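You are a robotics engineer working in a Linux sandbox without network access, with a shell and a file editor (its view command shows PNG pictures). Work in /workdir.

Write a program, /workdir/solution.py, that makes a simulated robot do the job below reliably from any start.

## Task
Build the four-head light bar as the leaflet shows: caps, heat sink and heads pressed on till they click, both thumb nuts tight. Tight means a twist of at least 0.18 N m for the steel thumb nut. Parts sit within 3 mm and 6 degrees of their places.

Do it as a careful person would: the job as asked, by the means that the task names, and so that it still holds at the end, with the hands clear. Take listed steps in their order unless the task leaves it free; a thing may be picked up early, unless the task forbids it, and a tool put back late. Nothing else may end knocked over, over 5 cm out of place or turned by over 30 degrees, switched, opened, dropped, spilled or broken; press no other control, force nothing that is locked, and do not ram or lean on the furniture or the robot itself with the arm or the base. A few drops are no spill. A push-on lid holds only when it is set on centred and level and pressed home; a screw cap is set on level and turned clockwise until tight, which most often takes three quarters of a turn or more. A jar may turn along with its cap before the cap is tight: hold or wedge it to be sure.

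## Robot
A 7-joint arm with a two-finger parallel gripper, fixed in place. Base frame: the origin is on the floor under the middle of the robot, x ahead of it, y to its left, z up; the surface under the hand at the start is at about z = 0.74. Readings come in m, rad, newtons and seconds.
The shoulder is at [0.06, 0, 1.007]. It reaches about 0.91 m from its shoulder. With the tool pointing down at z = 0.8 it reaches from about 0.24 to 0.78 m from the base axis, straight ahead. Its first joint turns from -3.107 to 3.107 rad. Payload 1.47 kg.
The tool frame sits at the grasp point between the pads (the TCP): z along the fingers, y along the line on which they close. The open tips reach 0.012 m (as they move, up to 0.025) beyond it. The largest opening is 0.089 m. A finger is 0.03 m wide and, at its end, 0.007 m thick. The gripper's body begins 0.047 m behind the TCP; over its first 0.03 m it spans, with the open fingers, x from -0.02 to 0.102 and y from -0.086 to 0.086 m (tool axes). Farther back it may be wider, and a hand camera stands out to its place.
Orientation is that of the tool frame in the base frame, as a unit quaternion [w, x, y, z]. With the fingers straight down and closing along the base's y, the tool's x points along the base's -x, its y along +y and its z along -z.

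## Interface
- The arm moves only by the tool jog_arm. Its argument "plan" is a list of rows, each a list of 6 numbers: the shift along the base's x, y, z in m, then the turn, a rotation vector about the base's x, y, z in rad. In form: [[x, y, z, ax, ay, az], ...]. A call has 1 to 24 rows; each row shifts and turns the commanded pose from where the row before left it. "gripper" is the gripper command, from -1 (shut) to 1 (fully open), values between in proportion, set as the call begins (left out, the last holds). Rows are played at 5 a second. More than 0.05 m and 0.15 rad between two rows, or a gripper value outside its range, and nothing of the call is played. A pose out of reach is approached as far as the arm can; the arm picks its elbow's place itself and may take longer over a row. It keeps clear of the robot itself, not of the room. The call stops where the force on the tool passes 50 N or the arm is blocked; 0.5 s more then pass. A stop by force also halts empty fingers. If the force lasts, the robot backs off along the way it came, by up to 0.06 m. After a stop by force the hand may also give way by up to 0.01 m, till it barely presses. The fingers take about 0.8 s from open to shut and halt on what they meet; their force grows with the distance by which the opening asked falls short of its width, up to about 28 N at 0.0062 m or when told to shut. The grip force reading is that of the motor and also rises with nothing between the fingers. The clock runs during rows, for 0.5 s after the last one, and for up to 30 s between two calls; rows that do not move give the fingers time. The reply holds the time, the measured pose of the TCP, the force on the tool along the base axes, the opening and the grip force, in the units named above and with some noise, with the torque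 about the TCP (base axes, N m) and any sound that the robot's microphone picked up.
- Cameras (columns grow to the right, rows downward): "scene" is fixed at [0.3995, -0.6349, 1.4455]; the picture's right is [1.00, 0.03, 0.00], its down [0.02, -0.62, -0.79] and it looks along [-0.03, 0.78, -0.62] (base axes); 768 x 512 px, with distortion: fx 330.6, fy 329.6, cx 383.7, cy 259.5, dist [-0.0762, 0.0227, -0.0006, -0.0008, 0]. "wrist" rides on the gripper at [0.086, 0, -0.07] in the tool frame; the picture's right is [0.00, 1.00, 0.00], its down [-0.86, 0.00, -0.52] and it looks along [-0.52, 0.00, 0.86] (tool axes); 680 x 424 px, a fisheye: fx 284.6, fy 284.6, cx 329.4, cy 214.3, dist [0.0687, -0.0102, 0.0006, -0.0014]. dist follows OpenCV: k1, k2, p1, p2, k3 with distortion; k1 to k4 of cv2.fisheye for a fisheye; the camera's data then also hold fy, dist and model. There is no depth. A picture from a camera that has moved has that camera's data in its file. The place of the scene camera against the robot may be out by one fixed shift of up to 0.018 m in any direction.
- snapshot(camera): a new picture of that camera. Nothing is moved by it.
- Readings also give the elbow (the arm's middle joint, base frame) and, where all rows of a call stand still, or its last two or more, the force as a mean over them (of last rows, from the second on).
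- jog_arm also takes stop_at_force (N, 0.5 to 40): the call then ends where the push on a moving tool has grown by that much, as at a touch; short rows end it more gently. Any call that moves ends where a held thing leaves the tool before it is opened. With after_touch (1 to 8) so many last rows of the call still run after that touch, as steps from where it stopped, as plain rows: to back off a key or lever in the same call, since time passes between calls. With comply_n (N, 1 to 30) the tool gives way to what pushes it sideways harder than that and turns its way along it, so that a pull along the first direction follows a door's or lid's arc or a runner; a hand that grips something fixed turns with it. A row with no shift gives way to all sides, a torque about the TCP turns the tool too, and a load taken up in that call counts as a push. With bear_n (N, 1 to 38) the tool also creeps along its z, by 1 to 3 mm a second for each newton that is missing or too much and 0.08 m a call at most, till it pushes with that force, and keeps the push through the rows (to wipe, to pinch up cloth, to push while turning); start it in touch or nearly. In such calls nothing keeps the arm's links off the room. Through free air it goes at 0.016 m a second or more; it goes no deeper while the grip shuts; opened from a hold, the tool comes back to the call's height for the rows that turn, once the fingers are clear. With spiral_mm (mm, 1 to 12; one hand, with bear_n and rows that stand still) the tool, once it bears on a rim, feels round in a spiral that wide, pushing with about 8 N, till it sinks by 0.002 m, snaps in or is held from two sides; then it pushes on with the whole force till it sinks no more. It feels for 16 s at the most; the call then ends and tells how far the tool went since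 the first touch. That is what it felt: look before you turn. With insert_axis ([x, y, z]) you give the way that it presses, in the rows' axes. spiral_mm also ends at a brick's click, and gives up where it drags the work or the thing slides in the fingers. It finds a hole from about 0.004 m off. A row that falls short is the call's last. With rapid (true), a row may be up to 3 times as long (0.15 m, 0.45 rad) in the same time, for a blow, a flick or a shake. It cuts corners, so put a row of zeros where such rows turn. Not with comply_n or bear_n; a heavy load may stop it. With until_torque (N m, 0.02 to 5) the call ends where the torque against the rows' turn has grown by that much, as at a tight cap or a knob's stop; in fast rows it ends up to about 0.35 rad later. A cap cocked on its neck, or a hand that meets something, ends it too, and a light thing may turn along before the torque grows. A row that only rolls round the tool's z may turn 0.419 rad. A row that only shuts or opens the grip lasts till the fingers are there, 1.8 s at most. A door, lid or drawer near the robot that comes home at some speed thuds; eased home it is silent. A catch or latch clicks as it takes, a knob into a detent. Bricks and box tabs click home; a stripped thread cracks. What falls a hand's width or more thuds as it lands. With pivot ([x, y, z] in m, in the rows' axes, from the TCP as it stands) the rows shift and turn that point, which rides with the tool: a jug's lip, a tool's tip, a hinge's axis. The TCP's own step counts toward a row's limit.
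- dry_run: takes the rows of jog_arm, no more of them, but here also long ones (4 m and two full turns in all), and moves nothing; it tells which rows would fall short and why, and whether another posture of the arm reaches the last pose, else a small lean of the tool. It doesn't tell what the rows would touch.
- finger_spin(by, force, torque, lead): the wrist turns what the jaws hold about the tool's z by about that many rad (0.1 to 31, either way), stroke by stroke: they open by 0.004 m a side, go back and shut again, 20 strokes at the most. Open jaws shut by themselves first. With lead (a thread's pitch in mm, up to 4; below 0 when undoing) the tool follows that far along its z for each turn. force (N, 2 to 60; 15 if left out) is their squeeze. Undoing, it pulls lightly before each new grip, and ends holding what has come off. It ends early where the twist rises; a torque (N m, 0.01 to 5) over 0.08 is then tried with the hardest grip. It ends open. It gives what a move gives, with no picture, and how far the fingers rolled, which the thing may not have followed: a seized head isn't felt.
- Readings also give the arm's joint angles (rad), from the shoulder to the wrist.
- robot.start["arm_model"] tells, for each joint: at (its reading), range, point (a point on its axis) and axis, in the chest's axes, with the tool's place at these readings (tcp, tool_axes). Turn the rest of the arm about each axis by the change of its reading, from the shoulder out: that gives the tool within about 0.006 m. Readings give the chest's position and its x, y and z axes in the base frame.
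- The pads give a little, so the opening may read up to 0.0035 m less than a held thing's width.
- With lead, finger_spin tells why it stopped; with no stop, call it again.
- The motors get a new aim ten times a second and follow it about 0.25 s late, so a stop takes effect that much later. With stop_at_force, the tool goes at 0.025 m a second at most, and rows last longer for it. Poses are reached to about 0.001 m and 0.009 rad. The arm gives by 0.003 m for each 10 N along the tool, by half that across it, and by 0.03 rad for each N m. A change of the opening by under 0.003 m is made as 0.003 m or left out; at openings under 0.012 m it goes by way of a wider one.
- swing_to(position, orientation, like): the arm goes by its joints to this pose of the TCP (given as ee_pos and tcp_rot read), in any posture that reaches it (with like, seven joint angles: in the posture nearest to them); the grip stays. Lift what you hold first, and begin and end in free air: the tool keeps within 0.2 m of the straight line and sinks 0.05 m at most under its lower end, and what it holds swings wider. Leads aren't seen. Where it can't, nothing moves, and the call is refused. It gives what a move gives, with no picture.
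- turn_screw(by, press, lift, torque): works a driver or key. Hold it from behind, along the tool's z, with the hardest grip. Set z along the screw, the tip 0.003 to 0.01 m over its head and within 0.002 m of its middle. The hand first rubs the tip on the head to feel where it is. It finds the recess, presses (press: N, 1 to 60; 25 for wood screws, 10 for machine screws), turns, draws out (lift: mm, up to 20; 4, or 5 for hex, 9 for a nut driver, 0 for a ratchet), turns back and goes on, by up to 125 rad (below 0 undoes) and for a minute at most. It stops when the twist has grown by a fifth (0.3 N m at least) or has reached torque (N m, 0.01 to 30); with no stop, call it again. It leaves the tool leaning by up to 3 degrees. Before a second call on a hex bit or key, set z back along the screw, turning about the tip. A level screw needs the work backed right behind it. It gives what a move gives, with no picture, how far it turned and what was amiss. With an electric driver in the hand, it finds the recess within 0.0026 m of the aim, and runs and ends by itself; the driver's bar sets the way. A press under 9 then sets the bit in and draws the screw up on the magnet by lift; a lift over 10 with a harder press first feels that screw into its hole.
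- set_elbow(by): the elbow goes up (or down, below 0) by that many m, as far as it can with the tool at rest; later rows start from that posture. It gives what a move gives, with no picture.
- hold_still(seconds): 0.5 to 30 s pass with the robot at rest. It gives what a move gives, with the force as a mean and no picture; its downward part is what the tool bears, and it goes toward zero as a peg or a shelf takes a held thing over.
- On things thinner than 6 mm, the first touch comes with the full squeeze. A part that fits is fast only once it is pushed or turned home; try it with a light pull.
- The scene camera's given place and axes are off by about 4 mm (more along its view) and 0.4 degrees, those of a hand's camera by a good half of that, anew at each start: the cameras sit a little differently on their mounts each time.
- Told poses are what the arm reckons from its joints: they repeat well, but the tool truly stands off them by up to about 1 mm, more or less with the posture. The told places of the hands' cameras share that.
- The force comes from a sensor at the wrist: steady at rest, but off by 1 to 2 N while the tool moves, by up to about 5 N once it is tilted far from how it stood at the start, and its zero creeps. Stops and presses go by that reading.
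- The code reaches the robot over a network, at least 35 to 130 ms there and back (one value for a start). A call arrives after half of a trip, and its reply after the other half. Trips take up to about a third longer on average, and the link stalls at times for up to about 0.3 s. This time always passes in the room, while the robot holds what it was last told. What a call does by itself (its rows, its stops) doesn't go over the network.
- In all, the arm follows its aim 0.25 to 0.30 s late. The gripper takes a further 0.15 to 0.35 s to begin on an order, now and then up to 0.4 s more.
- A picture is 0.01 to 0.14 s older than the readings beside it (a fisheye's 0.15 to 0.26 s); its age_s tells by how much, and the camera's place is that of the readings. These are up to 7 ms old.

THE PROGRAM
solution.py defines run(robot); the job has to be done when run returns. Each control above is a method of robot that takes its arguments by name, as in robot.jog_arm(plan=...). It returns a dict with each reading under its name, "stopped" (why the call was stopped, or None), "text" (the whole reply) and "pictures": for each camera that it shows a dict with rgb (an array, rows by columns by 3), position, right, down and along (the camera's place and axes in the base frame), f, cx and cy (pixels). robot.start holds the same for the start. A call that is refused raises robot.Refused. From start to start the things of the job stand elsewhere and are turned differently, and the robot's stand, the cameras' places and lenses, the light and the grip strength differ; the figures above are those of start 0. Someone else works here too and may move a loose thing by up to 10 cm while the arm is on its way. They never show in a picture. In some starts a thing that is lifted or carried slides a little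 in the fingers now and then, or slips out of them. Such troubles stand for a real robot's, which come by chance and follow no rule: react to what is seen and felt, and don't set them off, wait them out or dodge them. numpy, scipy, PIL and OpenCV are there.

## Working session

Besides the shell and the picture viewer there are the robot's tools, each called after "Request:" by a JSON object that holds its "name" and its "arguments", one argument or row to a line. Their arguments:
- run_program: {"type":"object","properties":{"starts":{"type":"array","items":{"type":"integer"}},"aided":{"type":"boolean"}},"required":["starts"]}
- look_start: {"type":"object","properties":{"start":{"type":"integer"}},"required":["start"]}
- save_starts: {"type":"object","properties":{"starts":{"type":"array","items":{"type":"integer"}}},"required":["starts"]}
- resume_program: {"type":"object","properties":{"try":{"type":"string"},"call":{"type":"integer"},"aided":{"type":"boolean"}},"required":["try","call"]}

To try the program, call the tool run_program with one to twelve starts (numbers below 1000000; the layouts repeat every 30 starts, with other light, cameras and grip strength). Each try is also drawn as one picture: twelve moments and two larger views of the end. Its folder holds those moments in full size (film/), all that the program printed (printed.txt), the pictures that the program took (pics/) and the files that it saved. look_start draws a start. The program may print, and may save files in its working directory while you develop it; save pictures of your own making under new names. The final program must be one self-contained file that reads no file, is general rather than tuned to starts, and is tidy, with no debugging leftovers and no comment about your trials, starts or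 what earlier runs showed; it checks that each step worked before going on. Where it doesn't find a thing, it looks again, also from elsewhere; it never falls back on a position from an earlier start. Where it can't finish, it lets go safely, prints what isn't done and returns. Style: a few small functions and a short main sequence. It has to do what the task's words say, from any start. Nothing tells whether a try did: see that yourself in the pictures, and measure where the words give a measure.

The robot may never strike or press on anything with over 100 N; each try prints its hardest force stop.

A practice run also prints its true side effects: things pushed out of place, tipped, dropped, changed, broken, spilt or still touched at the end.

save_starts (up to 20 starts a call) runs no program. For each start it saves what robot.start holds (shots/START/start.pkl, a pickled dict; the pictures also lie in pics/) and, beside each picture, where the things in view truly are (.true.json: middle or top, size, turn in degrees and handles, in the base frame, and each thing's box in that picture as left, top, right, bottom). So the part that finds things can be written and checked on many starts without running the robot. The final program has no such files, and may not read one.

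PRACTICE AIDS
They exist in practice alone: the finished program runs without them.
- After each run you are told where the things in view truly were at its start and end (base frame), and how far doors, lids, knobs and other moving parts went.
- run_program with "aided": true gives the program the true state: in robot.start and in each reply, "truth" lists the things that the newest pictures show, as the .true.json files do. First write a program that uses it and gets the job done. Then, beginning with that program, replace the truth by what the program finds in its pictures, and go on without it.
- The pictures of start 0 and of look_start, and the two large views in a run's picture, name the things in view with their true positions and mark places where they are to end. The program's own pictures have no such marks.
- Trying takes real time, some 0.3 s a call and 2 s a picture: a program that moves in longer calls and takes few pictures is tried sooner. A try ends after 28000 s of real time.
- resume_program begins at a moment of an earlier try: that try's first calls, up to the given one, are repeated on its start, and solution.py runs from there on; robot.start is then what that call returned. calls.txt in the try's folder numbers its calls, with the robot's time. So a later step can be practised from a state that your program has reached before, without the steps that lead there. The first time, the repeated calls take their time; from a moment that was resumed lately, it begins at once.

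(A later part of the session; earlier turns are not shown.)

```bash
cd /workdir; for s in 275 276 279 280 281 283 284 286; do echo "=== $s"; grep -E 'DROP|take .*\*|drag |gap |way |TROUBLE|FETCHED|GAVE|REFUSED' runs/026_start$s/log.txt | grep -v 'take motor' | sed -E 's/\.0([],])/\1/g; s/, /,/g; s/ rest .* slack/ slack/; s/True/*/g; s/False/-/g' | cut -c1-130; done
```

```text
=== 275
#121 208s/406 FETCHED 0 strays left
#121 208s/416 DROP heat sink wall [173.76,-64.46] tip * fall 6.2
#231 412s/1110 take heat sink* [171.11,-59.21,14.08,0.4,1.54] w 70 play 0 lean 0 skew 0 cost 2.17 slack 0 DRAG
#240 457s/1146 drag [140,0.08,-0] [-0.18,-0.38,-3.69]
#275 524s/1416 take heat sink* [175.32,-54.48,12.68,1.78,1.49] w 70 play 0 lean 0 skew 0 cost 6.74 slack 0 DRAG
#279 560s/1436 way [0.4,0.49,2.67]
#281 561s/1438 TROUBLE something is in the hand's way
#360 667s/1808 take heat sink* [174.74,-56.31,12.07,-2.73,1.56] w 0 play 0 lean 0.15 skew 0 cost 5.99 slack 0 DRAG
#370 712s/1841 drag [63.68,-63.6,-0] [-0.1,0.04,-3.01]
#404 780s/2272 take heat sink* [174.16,-55.77,11.81,1.66,1.53] w 45 play 0 lean 0.15 skew 0 cost 6.98 slack 0 DRAG
#414 823s/2306 drag [54.83,-71.37,-0] [-0.19,0.56,-2.17]
#448 897s/2624 take heat sink* [173.7,-55.08,10.49,-2.39,1.54] w 45 play 0 lean 0.15 skew 0 cost 6.99 slack 0 DRAG
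#458 942s/2652 drag [140,0.08,-0] [-0.22,-0.02,-0.89]
#492 1000s/2911 take heat sink* [175.28,-55.34,12.36,3.07,1.56] w 70 play 0 lean -0.15 skew 0 cost 7.26 slack 0 DRAG
#502 1046s/2941 drag [140,0.08,-0] [-0.5,0.01,-3.26]
#560 1185s/3269 take heat sink* [174.52,-54.26,13.11,0.76,1.54] w 24 play 8 lean -0.15 skew 0 cost 4.51 slack 0 
#596 1258s/3410 FETCHED 0 strays left
#596 1258s/3411 DROP heat sink plate [-140,13.86] tip - fall 2.83
#663 1372s/3647 FETCHED 0 strays left
=== 276
#48 84s/223 FETCHED 0 strays left
#48 84s/236 DROP sleeve block [-180.3,-14.83] tip * fall 6.83
#158 283s/915 take sleeve* [-180.99,-9.9,47.38,2.79,1.53] w 27.5 play 10 lean -0.15 skew 0.4 cost 14.6 slack 4 
#185 342s/1018 take sleeve* [-461.88,-98.77,6.64,-2.38,1.55] w 15 play 8 lean 0 skew 0 cost 3.44 slack 0 
#223 424s/1138 TROUBLE the cap is no longer where it was
#274 514s/1375 FETCHED 0 strays left
#274 514s/1380 DROP cap plate [68,10.78] tip - fall 56.8
#382 702s/2044 take cap* [92.7,39.41,39.14,-3,0.07] w 14 play 8 lean 0 skew 0 cost 2.47 slack 0 
#416 797s/2211 FETCHED 0 strays left
#416 797s/2227 DROP sleeve gap [-41.2,-71.76] tip * fall 4.83
#525 999s/2913 take sleeve* [-37.1,-64.91,7.05,-2.97,1.29] w 15 play 8 lean 0.9 skew 0 cost 5.75 slack 0 
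#559 1082s/3039 FETCHED 0 strays left
#559 1082s/3058 DROP cap gap [-43.09,-66.52] tip * fall 11.7
#615 1181s/3241 FETCHED 0 strays left
=== 279
#111 222s/711 TROUBLE the sleeve is no longer where it was
#192 364s/1043 FETCHED 0 strays left
#192 364s/1049 DROP sleeve strip [-78.74,-108.56] tip * fall 4.06
#302 572s/1626 take sleeve* [-79.22,-123.24,12.4,2.66,1.57] w 27.5 play 8 lean 0 skew 0 cost 4.57 slack 0 
#329 623s/1738 take sleeve* [-318.96,-94.47,6.87,0.01,1.52] w 15 play 8 lean 0 skew 0 cost 2.86 slack 0 
#365 711s/1905 FETCHED 0 strays left
#365 711s/1922 DROP sleeve gap [-68.23,-68.78] tip * fall 14.3
#475 933s/2693 take sleeve* [-67.38,-67.83,7.38,0.03,1.31] w 15 play 8 lean -0.3 skew 0 cost 4.08 slack 0 
#511 1017s/2820 FETCHED 0 strays left
#511 1017s/2828 DROP sleeve wall [94.58,-63.42] tip * fall 4.01
#620 1225s/3321 take sleeve* [97.03,-73.26,7.35,-1.88,1.55] w 27.5 play 8 lean 0 skew 0 cost 4.95 slack 0 
#628 1255s/3371 TROUBLE the sleeve slipped out
#698 1360s/3642 take sleeve* [145.21,-104.61,6.7,-2.64,1.53] w 15 play 8 lean 0 skew 0 cost 4.22 slack 0 
#732 1456s/3784 FETCHED 0 strays left
=== 280
#49 81s/222 FETCHED 0 strays left
#49 81s/229 DROP sleeve gap [-77.82,-74.99] tip * fall 3.89
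#157 292s/909 take sleeve* [-80.63,-64.49,8.19,-2,1.39] w 15 play 8 lean -0.15 skew 0 cost 3.92 slack 0 
#194 377s/1018 FETCHED 0 strays left
#194 377s/1024 DROP sleeve strip [-47.83,-98.75] tip * fall 2.53
#195 384s/1031 TROUBLE the sleeve slipped out
#274 513s/1409 take sleeve* [-14.87,-103.71,7.42,-0.04,1.52] w 27.5 play 8 lean 0.45 skew 0 cost 6 slack 0 
#302 576s/1529 take sleeve* [260.74,-100.25,6.11,-1.24,1.55] w 15 play 8 lean -0.15 skew 0 cost 3.21 slack 0 
#340 661s/1641 FETCHED 0 strays left
#340 661s/1646 DROP sleeve block [170.43,-12.48] tip * fall 3.55
#387 736s/1928 take sleeve* [190.26,-109.5,6.81,-0.14,1.56] w 15 play 4 lean 0 skew 0 cost 4.92 slack 0 
#423 827s/2078 TROUBLE the sleeve is no longer where it was
#472 922s/2330 FETCHED 0 strays left
#472 922s/2341 DROP sleeve strip [-73.61,-104.4] tip * fall 4.45
#581 1125s/2952 take sleeve* [-63.68,-108.57,12.62,2.21,1.54] w 15 play 8 lean -0.3 skew 0 cost 7.46 slack 0 
#605 1182s/3089 take sleeve* [272.56,-96.11,7.09,-0.18,1.56] w 27.5 play 8 lean 0 skew 0 cost 4.31 slack 0 
#632 1245s/3202 take sleeve* [439.79,-21.94,7.38,-0.49,1.51] w 15 play 8 lean 0 skew 0 cost 2.84 slack 0 
#665 1321s/3310 FETCHED 0 strays left
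#665 1321s/3312 DROP sleeve plate [68,23.96] tip * fall 21
#775 1518s/3848 take sleeve* [94.49,25.11,46.74,2.07,1.57] w 15 play 8 lean 0 skew 0 cost 5.21 slack 0 
#809 1608s/3975 FETCHED 0 strays left
=== 281
#119 194s/388 FETCHED 0 strays left
#119 194s/396 DROP heat sink wall [70.38,-64.46] tip - fall 2.6
#238 418s/1117 take heat sink* [61.9,-100.43,17.33,0.52,0.05] w 24 play 4 lean -0.15 skew 0 cost 7.35 slack 0 
#265 486s/1271 take heat sink* [375.14,-119.61,11.32,-2.91,1.55] w 24 play 8 lean 0 skew 0 cost 2.36 slack 0 
#303 570s/1379 FETCHED 0 strays left
#303 570s/1383 DROP heat sink block [172.81,20.38] tip * fall 5.14
#414 759s/2073 take heat sink* [159.3,42.62,40.11,-1.7,0.05] w 24 play 2 lean 0.8 skew 0 cost 7.33 slack 0 
#450 859s/2262 FETCHED 0 strays left
#450 859s/2270 DROP cap wall [217.72,-60.19] tip - fall 2.73
#571 1074s/2879 FETCHED 0 strays left
#571 1074s/2884 DROP cap gap [-72.76,-64.24] tip - fall 38.5
#626 1172s/3108 FETCHED 0 strays left
=== 283
#148 248s/445 FETCHED 0 strays left
#148 248s/458 DROP cap gap [-47.28,-62.51] tip * fall 5.26
#265 468s/1054 TROUBLE the cap is no longer where it was
#344 595s/1363 FETCHED 0 strays left
#344 595s/1370 DROP cap gap [-105.35,-66.36] tip - fall 38.6
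#421 704s/1685 take cap* [-134.77,-61.12,13.41,0.14,0.48] w 0 play 0 lean 0.15 skew 0 cost 1.63 slack 0 DRAG
#430 749s/1713 drag [138.78,-18.41,0] [0.18,0.49,-1.06]
#456 800s/1983 take cap* [-46.94,-53.11,7.83,-0.05,1.54] w 14 play 8 lean -0.15 skew 0 cost 8.04 slack 0 
#482 870s/2166 take cap* [289.49,-89.32,6.63,1.97,1.5] w 14 play 8 lean 0 skew 0 cost 2.67 slack 0 
#516 963s/2314 FETCHED 0 strays left
#516 963s/2321 DROP cap wall [8.42,-60.19] tip - fall 2.75
#594 1084s/2740 take cap* [-130.22,-61.68,14.13,0.26,0.16] w 14 play 4.5 lean 0 skew 0.6 cost 16.9 slack 1 
#618 1156s/2867 take cap* [-408.34,-130.18,14.18,2.22,0.02] w 14 play 8 lean 0 skew 0 cost 5.59 slack 0 
#645 1214s/3015 take cap* [-234.24,-117.77,6.77,-0.78,1.5] w 14 play 8 lean 0.15 skew 0 cost 4.08 slack 0 
#681 1298s/3117 FETCHED 0 strays left
#681 1298s/3121 DROP cap strip [-132.12,-104.96] tip - fall 2.6
#757 1398s/3349 take cap* [-135.66,-107.29,12.69,-1.76,1.56] w 14 play 8 lean 0 skew 0 cost 3.99 slack 0 
#791 1471s/3492 FETCHED 0 strays left
=== 284
#50 84s/205 FETCHED 0 strays left
#50 84s/213 DROP sleeve gap [-55.54,-65.39] tip * fall 4.4
#160 293s/883 take sleeve* [-45.4,-82.77,7.73,2.83,1.55] w 15 play 4 lean 0.15 skew 0 cost 11.1 slack 0 
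#187 362s/1009 take sleeve* [-343.46,-30.19,6.79,-1.95,1.56] w 15 play 8 lean 0 skew 0 cost 4.15 slack 0 
#195 393s/1028 gap 0
#196 395s/1029 TROUBLE the fingers didn't get hold of the sleeve
#299 587s/1611 take sleeve* [-311.38,-128.7,7.15,0.09,1.56] w 27.5 play 8 lean 0 skew 0 cost 4.24 slack 0 
#322 635s/1698 take sleeve* [-490.67,-76.1,7.23,-2.22,1.53] w 15 play 8 lean 0 skew 0 cost 4.28 slack 0 
#348 692s/1824 take sleeve* [-333.94,-22.5,7.48,-1.75,1.56] w 15 play 8 lean -0.15 skew 0 cost 3.23 slack 0 
#384 784s/2034 FETCHED 0 strays left
#384 784s/2043 DROP cap gap [-140.82,-66.21] tip - fall 38.4
#442 890s/2335 FETCHED 0 strays left
#442 890s/2345 DROP sleeve block [-179.28,9.36] tip * fall 15.9
#550 1091s/3139 take sleeve* [-181.74,11.05,43.74,-1.43,0.52] w 45 play 0 lean 0 skew 0 cost 2.85 slack 0 DRAG
#560 1136s/3162 drag [9.57,23.1,-0] [0.89,0.38,-0.24]
#576 1151s/3257 take sleeve* [-157.23,34.66,47.54,-1.39,1.52] w 15 play 13 lean -0.15 skew 0.4 cost 10.5 slack 10 
#600 1208s/3342 take sleeve* [-346.16,-77.84,7.1,-1.95,1.57] w 15 play 8 lean -0.15 skew 0 cost 3.39 slack 0 
#639 1298s/3526 FETCHED 0 strays left
#639 1298s/3529 DROP cap wall [216.53,-60.19] tip * fall 6.51
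#748 1499s/4012 take cap* [232.13,-58.09,7.69,3.05,1.54] w 14 play 8 lean -0.15 skew 0 cost 3.29 slack 0 
#784 1605s/4180 FETCHED 0 strays left
=== 286
#97 162s/318 FETCHED 0 strays left
#97 162s/324 DROP heat sink gap [-148.42,-75.57] tip - fall 20.5
#205 365s/978 take heat sink* [-144.92,-77.69,5.49,1.89,0.4] w 24 play 4 lean -0.15 skew 0 cost 4.64 slack 0 
#241 453s/1100 FETCHED 0 strays left
#241 453s/1109 DROP heat sink strip [-43.23,-97.47] tip - fall 2.55
#355 681s/1787 take heat sink* [-43.08,-87.48,6.16,2.15,0.44] w 24 play 8 lean 0 skew 0 cost 2.93 slack 0 
#392 777s/1988 FETCHED 0 strays left
#392 777s/1996 DROP cap strip [-140.17,-96.23] tip - fall 7.64
#450 878s/2284 FETCHED 0 strays left
#450 878s/2292 DROP cap block [180.89,5] tip - fall 2.93
#560 1081s/3032 take cap* [181.91,6.09,40.29,-1.38,0.14] w 70 play 0 lean 0.3 skew 0 cost 7.77 slack 0 DRAG
#570 1129s/3058 drag [-3.25,24.79,0] [0.63,0.34,-4.93]
#604 1201s/3234 FETCHED 1 strays left
#604 1201s/3235 DROP cap gap [-125.69,-66.01] tip * fall 25.6
#688 1330s/3569 take cap* [-110.58,-76.54,13.79,0.02,0.26] w 14 play 2 lean 0.15 skew 0 cost 10.1 slack 0 
#714 1396s/3790 take cap* [-306.38,57.88,6.14,0.67,1.39] w 14 play 8 lean 0 skew 0 cost 2.47 slack 0 
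#752 1511s/4008 FETCHED 1 strays left
```

```bash
cd /workdir && cat tmp/build.sh && wc -l src/* && cat src/h_work.py
```

```text
#!/bin/bash
# build.sh dev [resume_state] | build.sh final
cd /workdir
if [ "$1" = final ]; then cat src/[a-y]_*.py | grep -v '#DEV$' > solution.py
else cat src/[a-y]_*.py tmp/dev.py > solution.py; [ -n "$2" ] && echo "RESUME='$2'" >> solution.py; fi
python -c "import ast;ast.parse(open('/workdir/solution.py').read())"
   95 src/a_geom.py
  186 src/b_view.py
  197 src/c_arm.py
  214 src/d_models.py
  228 src/e_find.py
  217 src/f_stray.py
  354 src/g_plan.py
  513 src/h_work.py
 2004 total
# ---------------------------------------------------------------- getting about

def above_all(bench, T):
    """T, raised till the hand is over everything but the leaflet."""
    return shifted(T, max(0.0, bench.ceiling - apply(T, bench.body())[:, 2].min()) * UP)


def swing_room(bench, goal):
    """The hand's least headroom on a swing to the goal."""
    arm, relief, body = bench.arm, bench.relief(0.015), bench.body()
    end = arm.posture(goal)
    if end is None:
        raise Trouble("a place is out of reach")
    postures = np.linspace(arm.joints, end, 25)[2:-2]
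    return min(relief.headroom(apply(arm.forward(joints)[0], body)) for joints in postures)


def lift_clear(bench):
    height = above_all(bench, bench.arm.tool)[2, 3] - bench.arm.tcp[2]
    if height > 0.003:
        bench.arm.rise(height)


def travel(bench, goal):
    """Bring the empty hand over the goal, by way of two nearer and higher places if something is between."""
    arm = bench.arm
    lift_clear(bench)
    over = above_all(bench, goal)
    if swing_room(bench, over) < 0.008:
        note("detour", swing_room(bench, over))  #DEV
        for bearing, distance, z, lean_x, lean_y, roll in [arm.polar(arm.tool), arm.polar(over)]:
            arm.swing_to(arm.from_polar(bearing, min(distance, 0.5), z + 0.05, lean_x, lean_y, roll))
    arm.swing_to(over)


def check_grip(bench):
    if bench.arm.gap < (bench.held.grip.width - 9) * MM:
        thing = bench.carried
        note("slip", rel(bench, thing.pose))  #DEV
        bench.held = None
        bench.loose.append(Thing(thing.kind, thing.pose, astray=True))
        raise Trouble(f"the {thing.kind.name} slipped out")


def carry(bench, goal):
    """Bring the held thing over the goal, low and without haste, so that a fall does it no harm."""
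    stopped = bench.arm.through(low_path(bench, goal), 0.024)
    check_grip(bench)
    if stopped and apart(bench.arm.tcp, goal[:3, 3]) > 0.01:
        raise Trouble(f"the arm was stopped on its way: {stopped}")


def approach(arm, goal):
    """Go exactly to a goal near by, feeling for anything in the way. Tells if the hand got there."""
    if arm.line_to(goal, 0.01, stop_at_force=5):
        return arm.tcp[2] - goal[2, 3] < 0.0025
    for _ in range(2):
        if apart(arm.tcp, goal[:3, 3]) > 0.0004:
            arm.jog([0.6 * step_between(arm.tool, goal)])
    return True


# ---------------------------------------------------------------- looking round

def locate_bar(arm, view):
    """The bar's pose, and close pictures of it that also show how the camera sits on the hand."""
    bar, share = spot_bar(view)
    for bearing in (0, 0.6, -0.6, 1.2, -1.2):
        if share < 0.5:
            arm.swing_to(arm.from_polar(bearing, 0.5, 1.2, 0, -0.5))
            bar, share = spot_bar(arm.look(MAX_GAP))
    if share < 0.5:
        raise Trouble("the bar is not to be seen")
    views = []
    for quarter in (0, 2, 1):
        arm.swing_to(arm.aimed_at(apply(bar, 0.06 * UP), yaw_of(bar) + quarter * TURN / 4, 0, 0.22))
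        views.append(arm.look())
    bar, arm.mount = calibrate(views, bar, arm.mount)
    return bar, views


def viewpoint(arm, spot, distance, roll=0.0):
    """A tool pose within reach from which the camera looks down on a spot from that distance."""
    bearing, out = arm.polar(pose(spot))[:2]
    lean = 0 if roll else np.clip(1.5 * (out - 0.35), 0.1, 0.5)
    bearing, out, *rest = arm.polar(arm.aimed_at(spot, bearing + roll, lean, distance))
    return arm.from_polar(bearing, np.clip(out, 0.32, 0.76), *rest)


def pictures_from(bench, goals):
    views = []
    for goal in goals:
        if bench.arm.posture(above_all(bench, goal)) is not None:
            travel(bench, goal)
        views.append(bench.arm.look(MAX_GAP))
    return views


def tour(bench):
    """Pictures of the whole bench, each time from slightly different places."""
    offset = (0, 0.05, -0.05)[bench.surveys % 3]
    bench.surveys += 1
    row = np.linspace(-0.46, 0.46, 5) + offset
    spots = [(x, -0.13, 0) for x in row] + [(-x, 0.17, 0) for x in row]
    return pictures_from(bench, [viewpoint(bench.arm, spot, 0.33) for spot in apply(bench.bar, spots)])


def bar_pictures(bench):
    """Close pictures along the bar, from before it and from behind it."""
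    row = (-0.18, -0.05, 0.05, 0.18)
    aims = [(x, -0.05, -1.8 * np.sign(x)) for x in row] + [(-x, 0.02, 0) for x in row]
    return pictures_from(bench, [viewpoint(bench.arm, apply(bench.bar, (x, y, 0.05)), 0.22, roll)
                                 for x, y, roll in aims])


def close_pictures(bench, kind, spot):
    """Three pictures of a spot, from places round it that are well apart and have little in their way."""
    arm, relief, patch = bench.arm, bench.relief(0), spot + skin(box(24, 24, 0, 0))
    options, chosen = [], []
    for far, yaw, roll in itertools.product((0.08, 0.04), turns(12), (0, 1.8, -1.8)):
        eye = apply(upright(spot, yaw), (far, 0, max(0.2, 0.7 * kind.size)))
        goal = above_all(bench, viewpoint(arm, eye, 0, roll))
        eye = (goal @ arm.camera)[:3, 3]
        _, down, ahead = apply(inverse(goal @ arm.camera), spot)
        aside = 4 * max(0, abs(down / ahead + 0.2) - 0.3) + (arm.posture(goal) is None)
        options.append((relief.hides(patch, eye).mean() + aside + 0.03 * abs(roll), eye, goal))

    def cost(option):
        return option[0] - 4 * min([0.12] + [apart(option[1], eye) for _, eye, _ in chosen])

    for _ in range(3):
        chosen.append(min(options, key=cost))
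    return pictures_from(bench, sorted((goal for *_, goal in chosen), key=lambda goal: arm.polar(goal)[5]))


def seated(bench, kind):
    """The part that is due as it would be if it had fallen into one of its free places."""
    seat, places = kind.seat, bench.free_places(kind) if kind is bench.due[0] else []
    return [Thing(kind, bench.bar @ upright(MM * np.array([*place, height]), seat.yaw), astray=True)
            for place in places for height in np.linspace(seat.home, seat.entered, 5)]


def suspects(bench, kind, views):
    """Spots at which a lost part may be, by these pictures and closer ones of the bar."""
    views = views[-10:] + bar_pictures(bench)
    chart = Chart(bench.bar, AREA, 0.004)
    cells = np.argwhere(chart.filled(views, "part", 0.007) > 0.5)
    spots = np.array([chart.place(*cell)[:3, 3] for cell in cells])
    explained = Relief(bench.bar, solids_of(t for t in bench.loose if t.kind is not STRIP), 0.008)
    spots = [spot for spot in spots[explained.gaps(spots + MM * UP) > 0] if bench.inland(spot) > 0.008]
    results = search_for(views, kind, bench.bar, bench.things).results(np.array(spots), 100000)
    distinct = []
    for things, count in (([thing for _, thing in results], 4), (seated(bench, kind), 8)):
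        for thing in things:
            if len(distinct) < count and all(apart(thing.middle, other) > 0.02 for other in distinct):
                distinct.append(thing.middle)
    note("suspects", kind.name, [(round(float(s), 2), np.round(rel(bench, pose(t.middle))[:3]).tolist()) for s, t in results if any(apart(t.middle, d) < 1e-6 for d in distinct)])  #DEV
    yield from distinct


def standing_at(bench, kind, spot, views):
    """The part that these pictures show upright on the bench near this spot, or None."""
    near = [(score, thing) for score, thing in guesses(views, kind, bench.bar, bench.things)
            if apart(thing.middle, spot) < 0.03]
    return max(near, key=lambda guess: guess[0])[1] if near else None


def examine(bench, kind, spot):
    """The ways in which close pictures may show a part at this spot, each with its score."""
    spot = spot + (0.01 - bench.relief(0).headroom([spot])) * UP
    views = close_pictures(bench, kind, spot)
    search = search_for(views, kind, bench.bar, bench.things)
    score, stray = search.results(spot + skin(box(32, 32, 0, 0), 0.002), 20000)[0]
    options = [(score, stray)]
    fallen_in = [thing for thing in seated(bench, kind) if apart(thing.middle, spot) < 0.04]
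    if fallen_in:
        ratings = search.ratings(fallen_in)
        options.append((max(0.3, ratings.max() + 0.1), fallen_in[ratings.argmax()]))
    standing = (score < 0.45 or stray.pose[2, 2] > 0.95) and standing_at(bench, kind, spot, views)
    if standing:
        options.append((max(score, 0.7) + 0.05, standing))
    note("examine", kind.name, np.round(rel(bench, pose(spot))[:3]), [(round(float(s), 2), np.round(rel(bench, pose(t.middle))[:3]).tolist(), round(math.degrees(math.acos(min(1, t.pose[2, 2])))), t.astray) for s, t in options[:1] + sorted(options[1:], key=lambda o: -o[0])[:1]], truth_near(bench, kind, spot))  #DEV
    return options


def failures_at(bench, thing):
    return sum(apart(T[:, 3], thing.middle) < 0.025 for T in bench.failed)


def find(bench, kind, spots):
    """Look closely at these spots till the part shows clearly, and note how it lies. Tells if it did."""
    best, found = 0.25, None
    for spot in spots:
        for score, thing in examine(bench, kind, spot):
            if score - 0.15 * failures_at(bench, thing) > best:
                best, found = score - 0.15 * failures_at(bench, thing), thing
        if best > 0.55:
            break
    if found:
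        bench.loose.append(found)
    return bool(found)


def account_for(bench, kind, before, views):
    """Look closer at the parts of a kind that have moved, and search for those that are missing."""
    def among(thing, others):
        return any(other.kind is kind and apart(other.middle, thing.middle) < 0.008 for other in others)

    standing = [old for old in before if not old.astray]
    moved = [thing for thing in bench.loose if before and thing.kind is kind
             and (failures_at(bench, thing) or not among(thing, standing))]
    bench.loose = [thing for thing in bench.loose if thing not in moved]
    for _ in range(bench.due.count(kind) - sum(thing.kind is kind for thing in bench.loose)):
        hints = [thing for thing in moved + before if not among(thing, bench.loose)]
        if hints and hints[0] in standing and kind is not bench.due[0]:
            bench.loose.append(hints[0])
        else:
            find(bench, kind, itertools.chain((hint.middle for hint in hints), suspects(bench, kind, views)))


def take_stock(bench, views):
    """Find all loose things anew, looking again if one is missing. The larger ones may hide the smaller."""
    before = bench.loose
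    scenery = [thing for thing in before if not thing.kind.seat]
    bench.loose = detect(views, bench.bar, bench.fitted + scenery) + scenery
    if len(bench.loose) < len(bench.due) + len(SCENERY):
        note("short", stock(bench))  #DEV
        views = views + tour(bench)
        bench.loose = detect(views, bench.bar, bench.fitted + scenery) + scenery
    bench.outline = bench_outline(views, bench.bar)
    for kind in sorted(PARTS, key=lambda kind: -kind.size):
        account_for(bench, kind, [thing for thing in before if thing.kind is kind], views)
    note("stock", stock(bench))  #DEV


# ---------------------------------------------------------------- handling

def sight(thing, view):
    """Correct an upright thing's pose by a picture from over it."""
    seen, share = refit(thing, [view], thing.kind.reaches)
    note("hover", (seen.middle - thing.middle) / MM, wrap(yaw_of(seen.pose) - yaw_of(thing.pose)), share)  #DEV
    if share < 0.35:
        raise Trouble(f"the {thing.kind.name} is no longer where it was")
    thing.pose = seen.pose


def check_between_fingers(thing, view):
    seen, share = refit(thing, [view], (4, 2, 2))
    note("close", (seen.middle - thing.middle) / MM, wrap(yaw_of(seen.pose) - yaw_of(thing.pose)), share)  #DEV
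    if share < 0.12 or share > 0.45 and apart(seen.middle, thing.middle) > 0.003:
        raise Trouble(f"the {thing.kind.name} is no longer where it was")


def reach_for(bench, grasp):
    """Look at a thing from over it, and bring the fingers down to it."""
    arm, thing, grip = bench.arm, grasp.thing, grasp.grip
    note("take", thing.kind.name + "*" * thing.astray, rel(bench, thing.pose), "w", grip.width, "play", grip.play, "lean", grasp.lean, "skew", grasp.skew, "cost", grasp.cost, "rest", np.array(resting(grasp)), "slack", grip.slack, "DRAG" * grip.drags)  #DEV
    travel(bench, grasp.pose)
    if not thing.astray:
        sight(thing, arm.look(MAX_GAP))
    bench.failed.append(grasp.pose)
    arm.line_to(above_all(bench, grasp.pose), gap=min(grip.open_gap, MAX_GAP))
    arm.jog([STILL])
    if not approach(arm, grasp.pose):
        note("way", (arm.tcp - grasp.pose[:3, 3]) / MM); arm.look()  #DEV
        raise Trouble("something is in the hand's way")
    if not thing.astray:
        check_between_fingers(thing, arm.look())
    if thing.astray: arm.look()  #DEV


def take(bench, grasp):
    """Close the fingers on a thing, and check that they hold it."""
    arm, thing, grip = bench.arm, grasp.thing, grasp.grip
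    reach_for(bench, grasp)
    arm.set_gap(0)
    if abs(arm.gap / MM - grip.width - grip.slack / 2 + 1) > (6.5 if thing.astray else 3.5) + grip.slack / 2:
        note("gap", arm.gap / MM)  #DEV
        arm.set_gap(min(grip.open_gap, MAX_GAP))
        raise Trouble(f"the fingers didn't get hold of the {thing.kind.name}")
    note("gripped", arm.gap / MM, apply(inverse(grasp.pose), arm.tcp) / MM)  #DEV
    grasp.tool = grasp.tool @ pose(apply(inverse(grasp.pose), arm.tcp) * (1, 0, 1))
    bench.held = grasp
    bench.loose.remove(thing)
    bench.failed.pop()


def follow_slide(bench):
    """See how far the held thing has slid down in the fingers."""
    view, kind = bench.arm.look(), bench.held.thing.kind
    check_grip(bench)
    taken = bench.arm.tool @ inverse(bench.held.tool)
    fits = [fit([view], kind.look, shifted(taken, -depth * UP), [0, 0, 0.002, 0, 0, 0], (4, 2, 2))
            for depth in np.arange(0, 2 * kind.middle[2] - bench.held.grip.tip * MM, 0.003)]
    share, slide = max((share * (1.25 if T is fits[0][0] else 1), (taken - T)[2, 3]) for T, share in fits)
    note("slide", slide / MM, share)  #DEV
    bench.held.slide = slide if slide > 0.0015 and share > 0.25 else 0.0


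def let_go(bench):
    """Open the fingers a little. Gives the thing that they held."""
    thing, grip = bench.carried, bench.held.grip
    bench.arm.set_gap(min((grip.width + grip.slack + 8) * MM, MAX_GAP))
    bench.held = None
    return thing


def find_again(bench, thing, spots):
    """See where a thing that was moved has come to rest. The first of the spots is the likeliest."""
    kind, spot = thing.kind, spots[0]
    standing = not thing.astray and standing_at(bench, kind, spot, close_pictures(bench, kind, spot))
    note("refound", standing and rel(bench, standing.pose))  #DEV
    if standing:
        bench.loose.append(standing)
    elif not find(bench, kind, spots):
        raise Trouble(f"the {kind.name} didn't stay where it was put")


def put_down(bench):
    """Set the held thing down on a free part of the bench, or else where it came from."""
    arm, grasp = bench.arm, bench.held
    goal = parking(bench, grasp)
    goal = grasp.pose if goal is None else goal
    note("park", rel(bench, goal @ inverse(grasp.tool)), arm.polar(goal))  #DEV
    carry(bench, goal)
    approach(arm, shifted(goal, 0.008 * UP))
    arm.sink(arm.tcp[2] - goal[2, 3] + 0.006, 4)
    check_grip(bench)
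    note("parked at", rel(bench, bench.carried.pose))  #DEV
    if grasp.thing.astray: arm.look()  #DEV
    find_again(bench, grasp.thing, [let_go(bench).middle])


def drag(bench, grasp):
    """Bear lightly on a thing with the finger tips and draw it to a better place. It may roll and lag."""
    arm, thing, shift = bench.arm, grasp.thing, dragging(bench, grasp)
    reach_for(bench, grasp)
    arm.sink(0.008, 3, step=0.001)
    arm.rise(-0.0016)
    note("drag", bench.bar[:3, :3].T @ shift / MM, (arm.tcp - grasp.pose[:3, 3]) / MM); arm.look()  #DEV
    arm.line_to(shifted(arm.tool, shift), 0.005, stop_at_force=15)
    arm.look()  #DEV
    arm.rise(0.006)
    bench.loose.remove(thing)
    find_again(bench, thing, [thing.middle + share * shift for share in (1, 0.5, 0)])


def move(bench, grasp):
    if grasp.grip.drags:
        drag(bench, grasp)
    else:
        take(bench, grasp)
        put_down(bench)


def fetch(bench, kind):
    """Take a part of this kind so that it can be fitted, after moving strays and what hinders.

    One that no usual grip gets at is handled as a stray."""
    for _ in range(10):
        things = [thing for thing in bench.loose if thing.kind is kind]
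        standing = [thing for thing in things if not thing.astray]
        if not things:
            raise Trouble(f"no {kind.name} is to be seen")
        grasp = parking_grasp(bench, [t for t in bench.loose if t.astray and t.kind in SMALL_PARTS])
        if not grasp:
            grasp = fitting_grasp(bench, things)
            if grasp:
                return take(bench, grasp)
            grasp = parking_grasp(bench, standing)
        if grasp:
            move(bench, grasp)
        elif standing:
            standing[0].astray = True
        else:
            break
    bench.failed.clear()
    raise Trouble(f"the hand can't get at the {kind.name}")


# ---------------------------------------------------------------- fitting

def insert(bench, place):
    """Lower the held part into its guides, feeling round for them if it lands on their rim."""
    arm, grasp, clicks = bench.arm, bench.held, bench.arm.clicks
    seat = grasp.thing.kind.seat

    def over(clearance, twist=0.0):
        T = seat_pose(bench.bar, grasp, place, seat.rim + clearance + grasp.slide / MM)
        return T @ upright((0, 0, 0), twist) @ grasp.tool

    def foot():
        return (bench.carried.pose - bench.bar)[2, 3] / MM

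    carry(bench, over(20))
    follow_slide(bench)
    for twist in (0, 0.015, -0.015):
        if approach(arm, over(3, twist)):
            arm.sink((foot() - seat.home + 3) * MM, 5)
        note("sunk", rel(bench, bench.carried.pose, place))  #DEV
        check_grip(bench)
        if foot() < seat.rim + 10 and (foot() > seat.entered or grasp.slide and arm.clicks == clicks):
            arm.jog([STILL] * 3, bear_n=6, spiral_mm=4)
            note("spiral", rel(bench, bench.carried.pose, place))  #DEV
        if arm.clicks > clicks:
            return
        if apart(arm.tcp, over(0)[:, 3]) > 0.008:
            break
        if foot() > seat.entered:
            follow_slide(bench)
        if foot() < seat.entered:
            if seat.clicks or foot() > seat.home + 1.5:
                arm.sink((foot() - seat.home + 8) * MM, 19 if seat.clicks else 10, step=0.001)
                note("pushed", rel(bench, bench.carried.pose, place))  #DEV
            return
        arm.rise(max(0.004, (seat.rim + 4 - foot()) * MM), step=0.01)
    raise Trouble(f"the {grasp.thing.kind.name} doesn't go into its place")


def tighten(arm):
    """Screw the nut down. Tells if it got tight."""
    for _ in range(4):
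        reply = arm.read(arm.robot.finger_spin(by=24, force=15, torque=0.3, lead=1))
        if "torque asked for" in (reply["stopped"] or ""):
            return True
    return False


def press_on(arm, thing, force):
    """Press on a fitted part with the finger tips. Gives how far it then stands proud."""
    gap, top = MM * np.array(thing.kind.seat.press)
    goal = pointing_down(apply(thing.pose, (top + tip_depth(gap)) * UP), yaw_of(arm.tool))
    arm.rise(goal[2, 3] + 0.016 - arm.tcp[2], step=0.015)
    arm.set_gap(gap)
    arm.line_to(shifted(goal, 0.014 * UP), 0.02)
    arm.sink(0.018 + force * 0.0003, force)
    return arm.tcp[2] - goal[2, 3]


def install(bench, kind):
    """Fetch a part, fit it at the nearest free place and check that it is home."""
    arm, seat = bench.arm, kind.seat
    fetch(bench, kind)
    place = min(bench.free_places(kind), key=lambda p: apart(p, apply(inverse(bench.bar), arm.tcp) / MM))
    clicks = arm.clicks
    insert(bench, place)
    thing = Thing(kind, seat_pose(bench.bar, bench.held, place, seat.home - seat.thread))
    tight = tighten(arm) if seat.thread else True
    let_go(bench)
    proud = press_on(arm, thing, 32 if seat.clicks else 4) if arm.clicks == clicks else 0.0
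    note("proud", kind.name, proud / MM, "clicks", arm.clicks - clicks)  #DEV
    if not (arm.clicks > clicks if seat.clicks else tight and abs(proud) < 0.0025):
        bench.loose.append(Thing(kind, thing.pose, astray=True))
        raise Trouble(f"the {kind.name} isn't home")
    bench.fitted.append(thing)


def recover(bench):
    """Put down what the hand holds, and look at the bench anew."""
    if bench.held:
        put_down(bench)
    take_stock(bench, tour(bench))


def persist(bench, kind):
    for attempt in range(8):
        try:
            if attempt:
                recover(bench)
            return install(bench, kind)
        except Trouble as trouble:
            print(f"A setback: {trouble}.")
            note("TROUBLE", trouble)  #DEV
    raise Trouble(f"a {kind.name} could not be fitted")


def prepare(robot):
    arm = Arm(robot)
    bar, views = locate_bar(arm, arm.view(robot.start))
    bench = Bench(arm, [Thing(BAR, bar)])
    views += tour(bench)
    bench.fitted[0].pose, arm.mount = calibrate(views, bar, arm.mount)
    take_stock(bench, views)
    return bench


def withdraw(bench):
    """Let go of what the hand still holds, as low as it gets, and take the hand away."""
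    if bench.held:
        try:
            put_down(bench)
        except Trouble:
            if bench.held:
                bench.arm.sink(0.15, 4, step=0.004)
                let_go(bench)
    lift_clear(bench)
    bench.arm.rise(0.04)


def run(robot):
    try:
        bench = prepare(robot)
    except Trouble as trouble:
        print(f"Nothing is done: {trouble}.")
        return
    try:
        for kind in bench.due:
            checkpoint(bench)  #DEV
            persist(bench, kind)
        print("The light bar is built.")
    except Trouble as trouble:
        print(f"Stopped: {trouble}. Not fitted:", ", ".join(kind.name for kind in bench.due))
    withdraw(bench)
```

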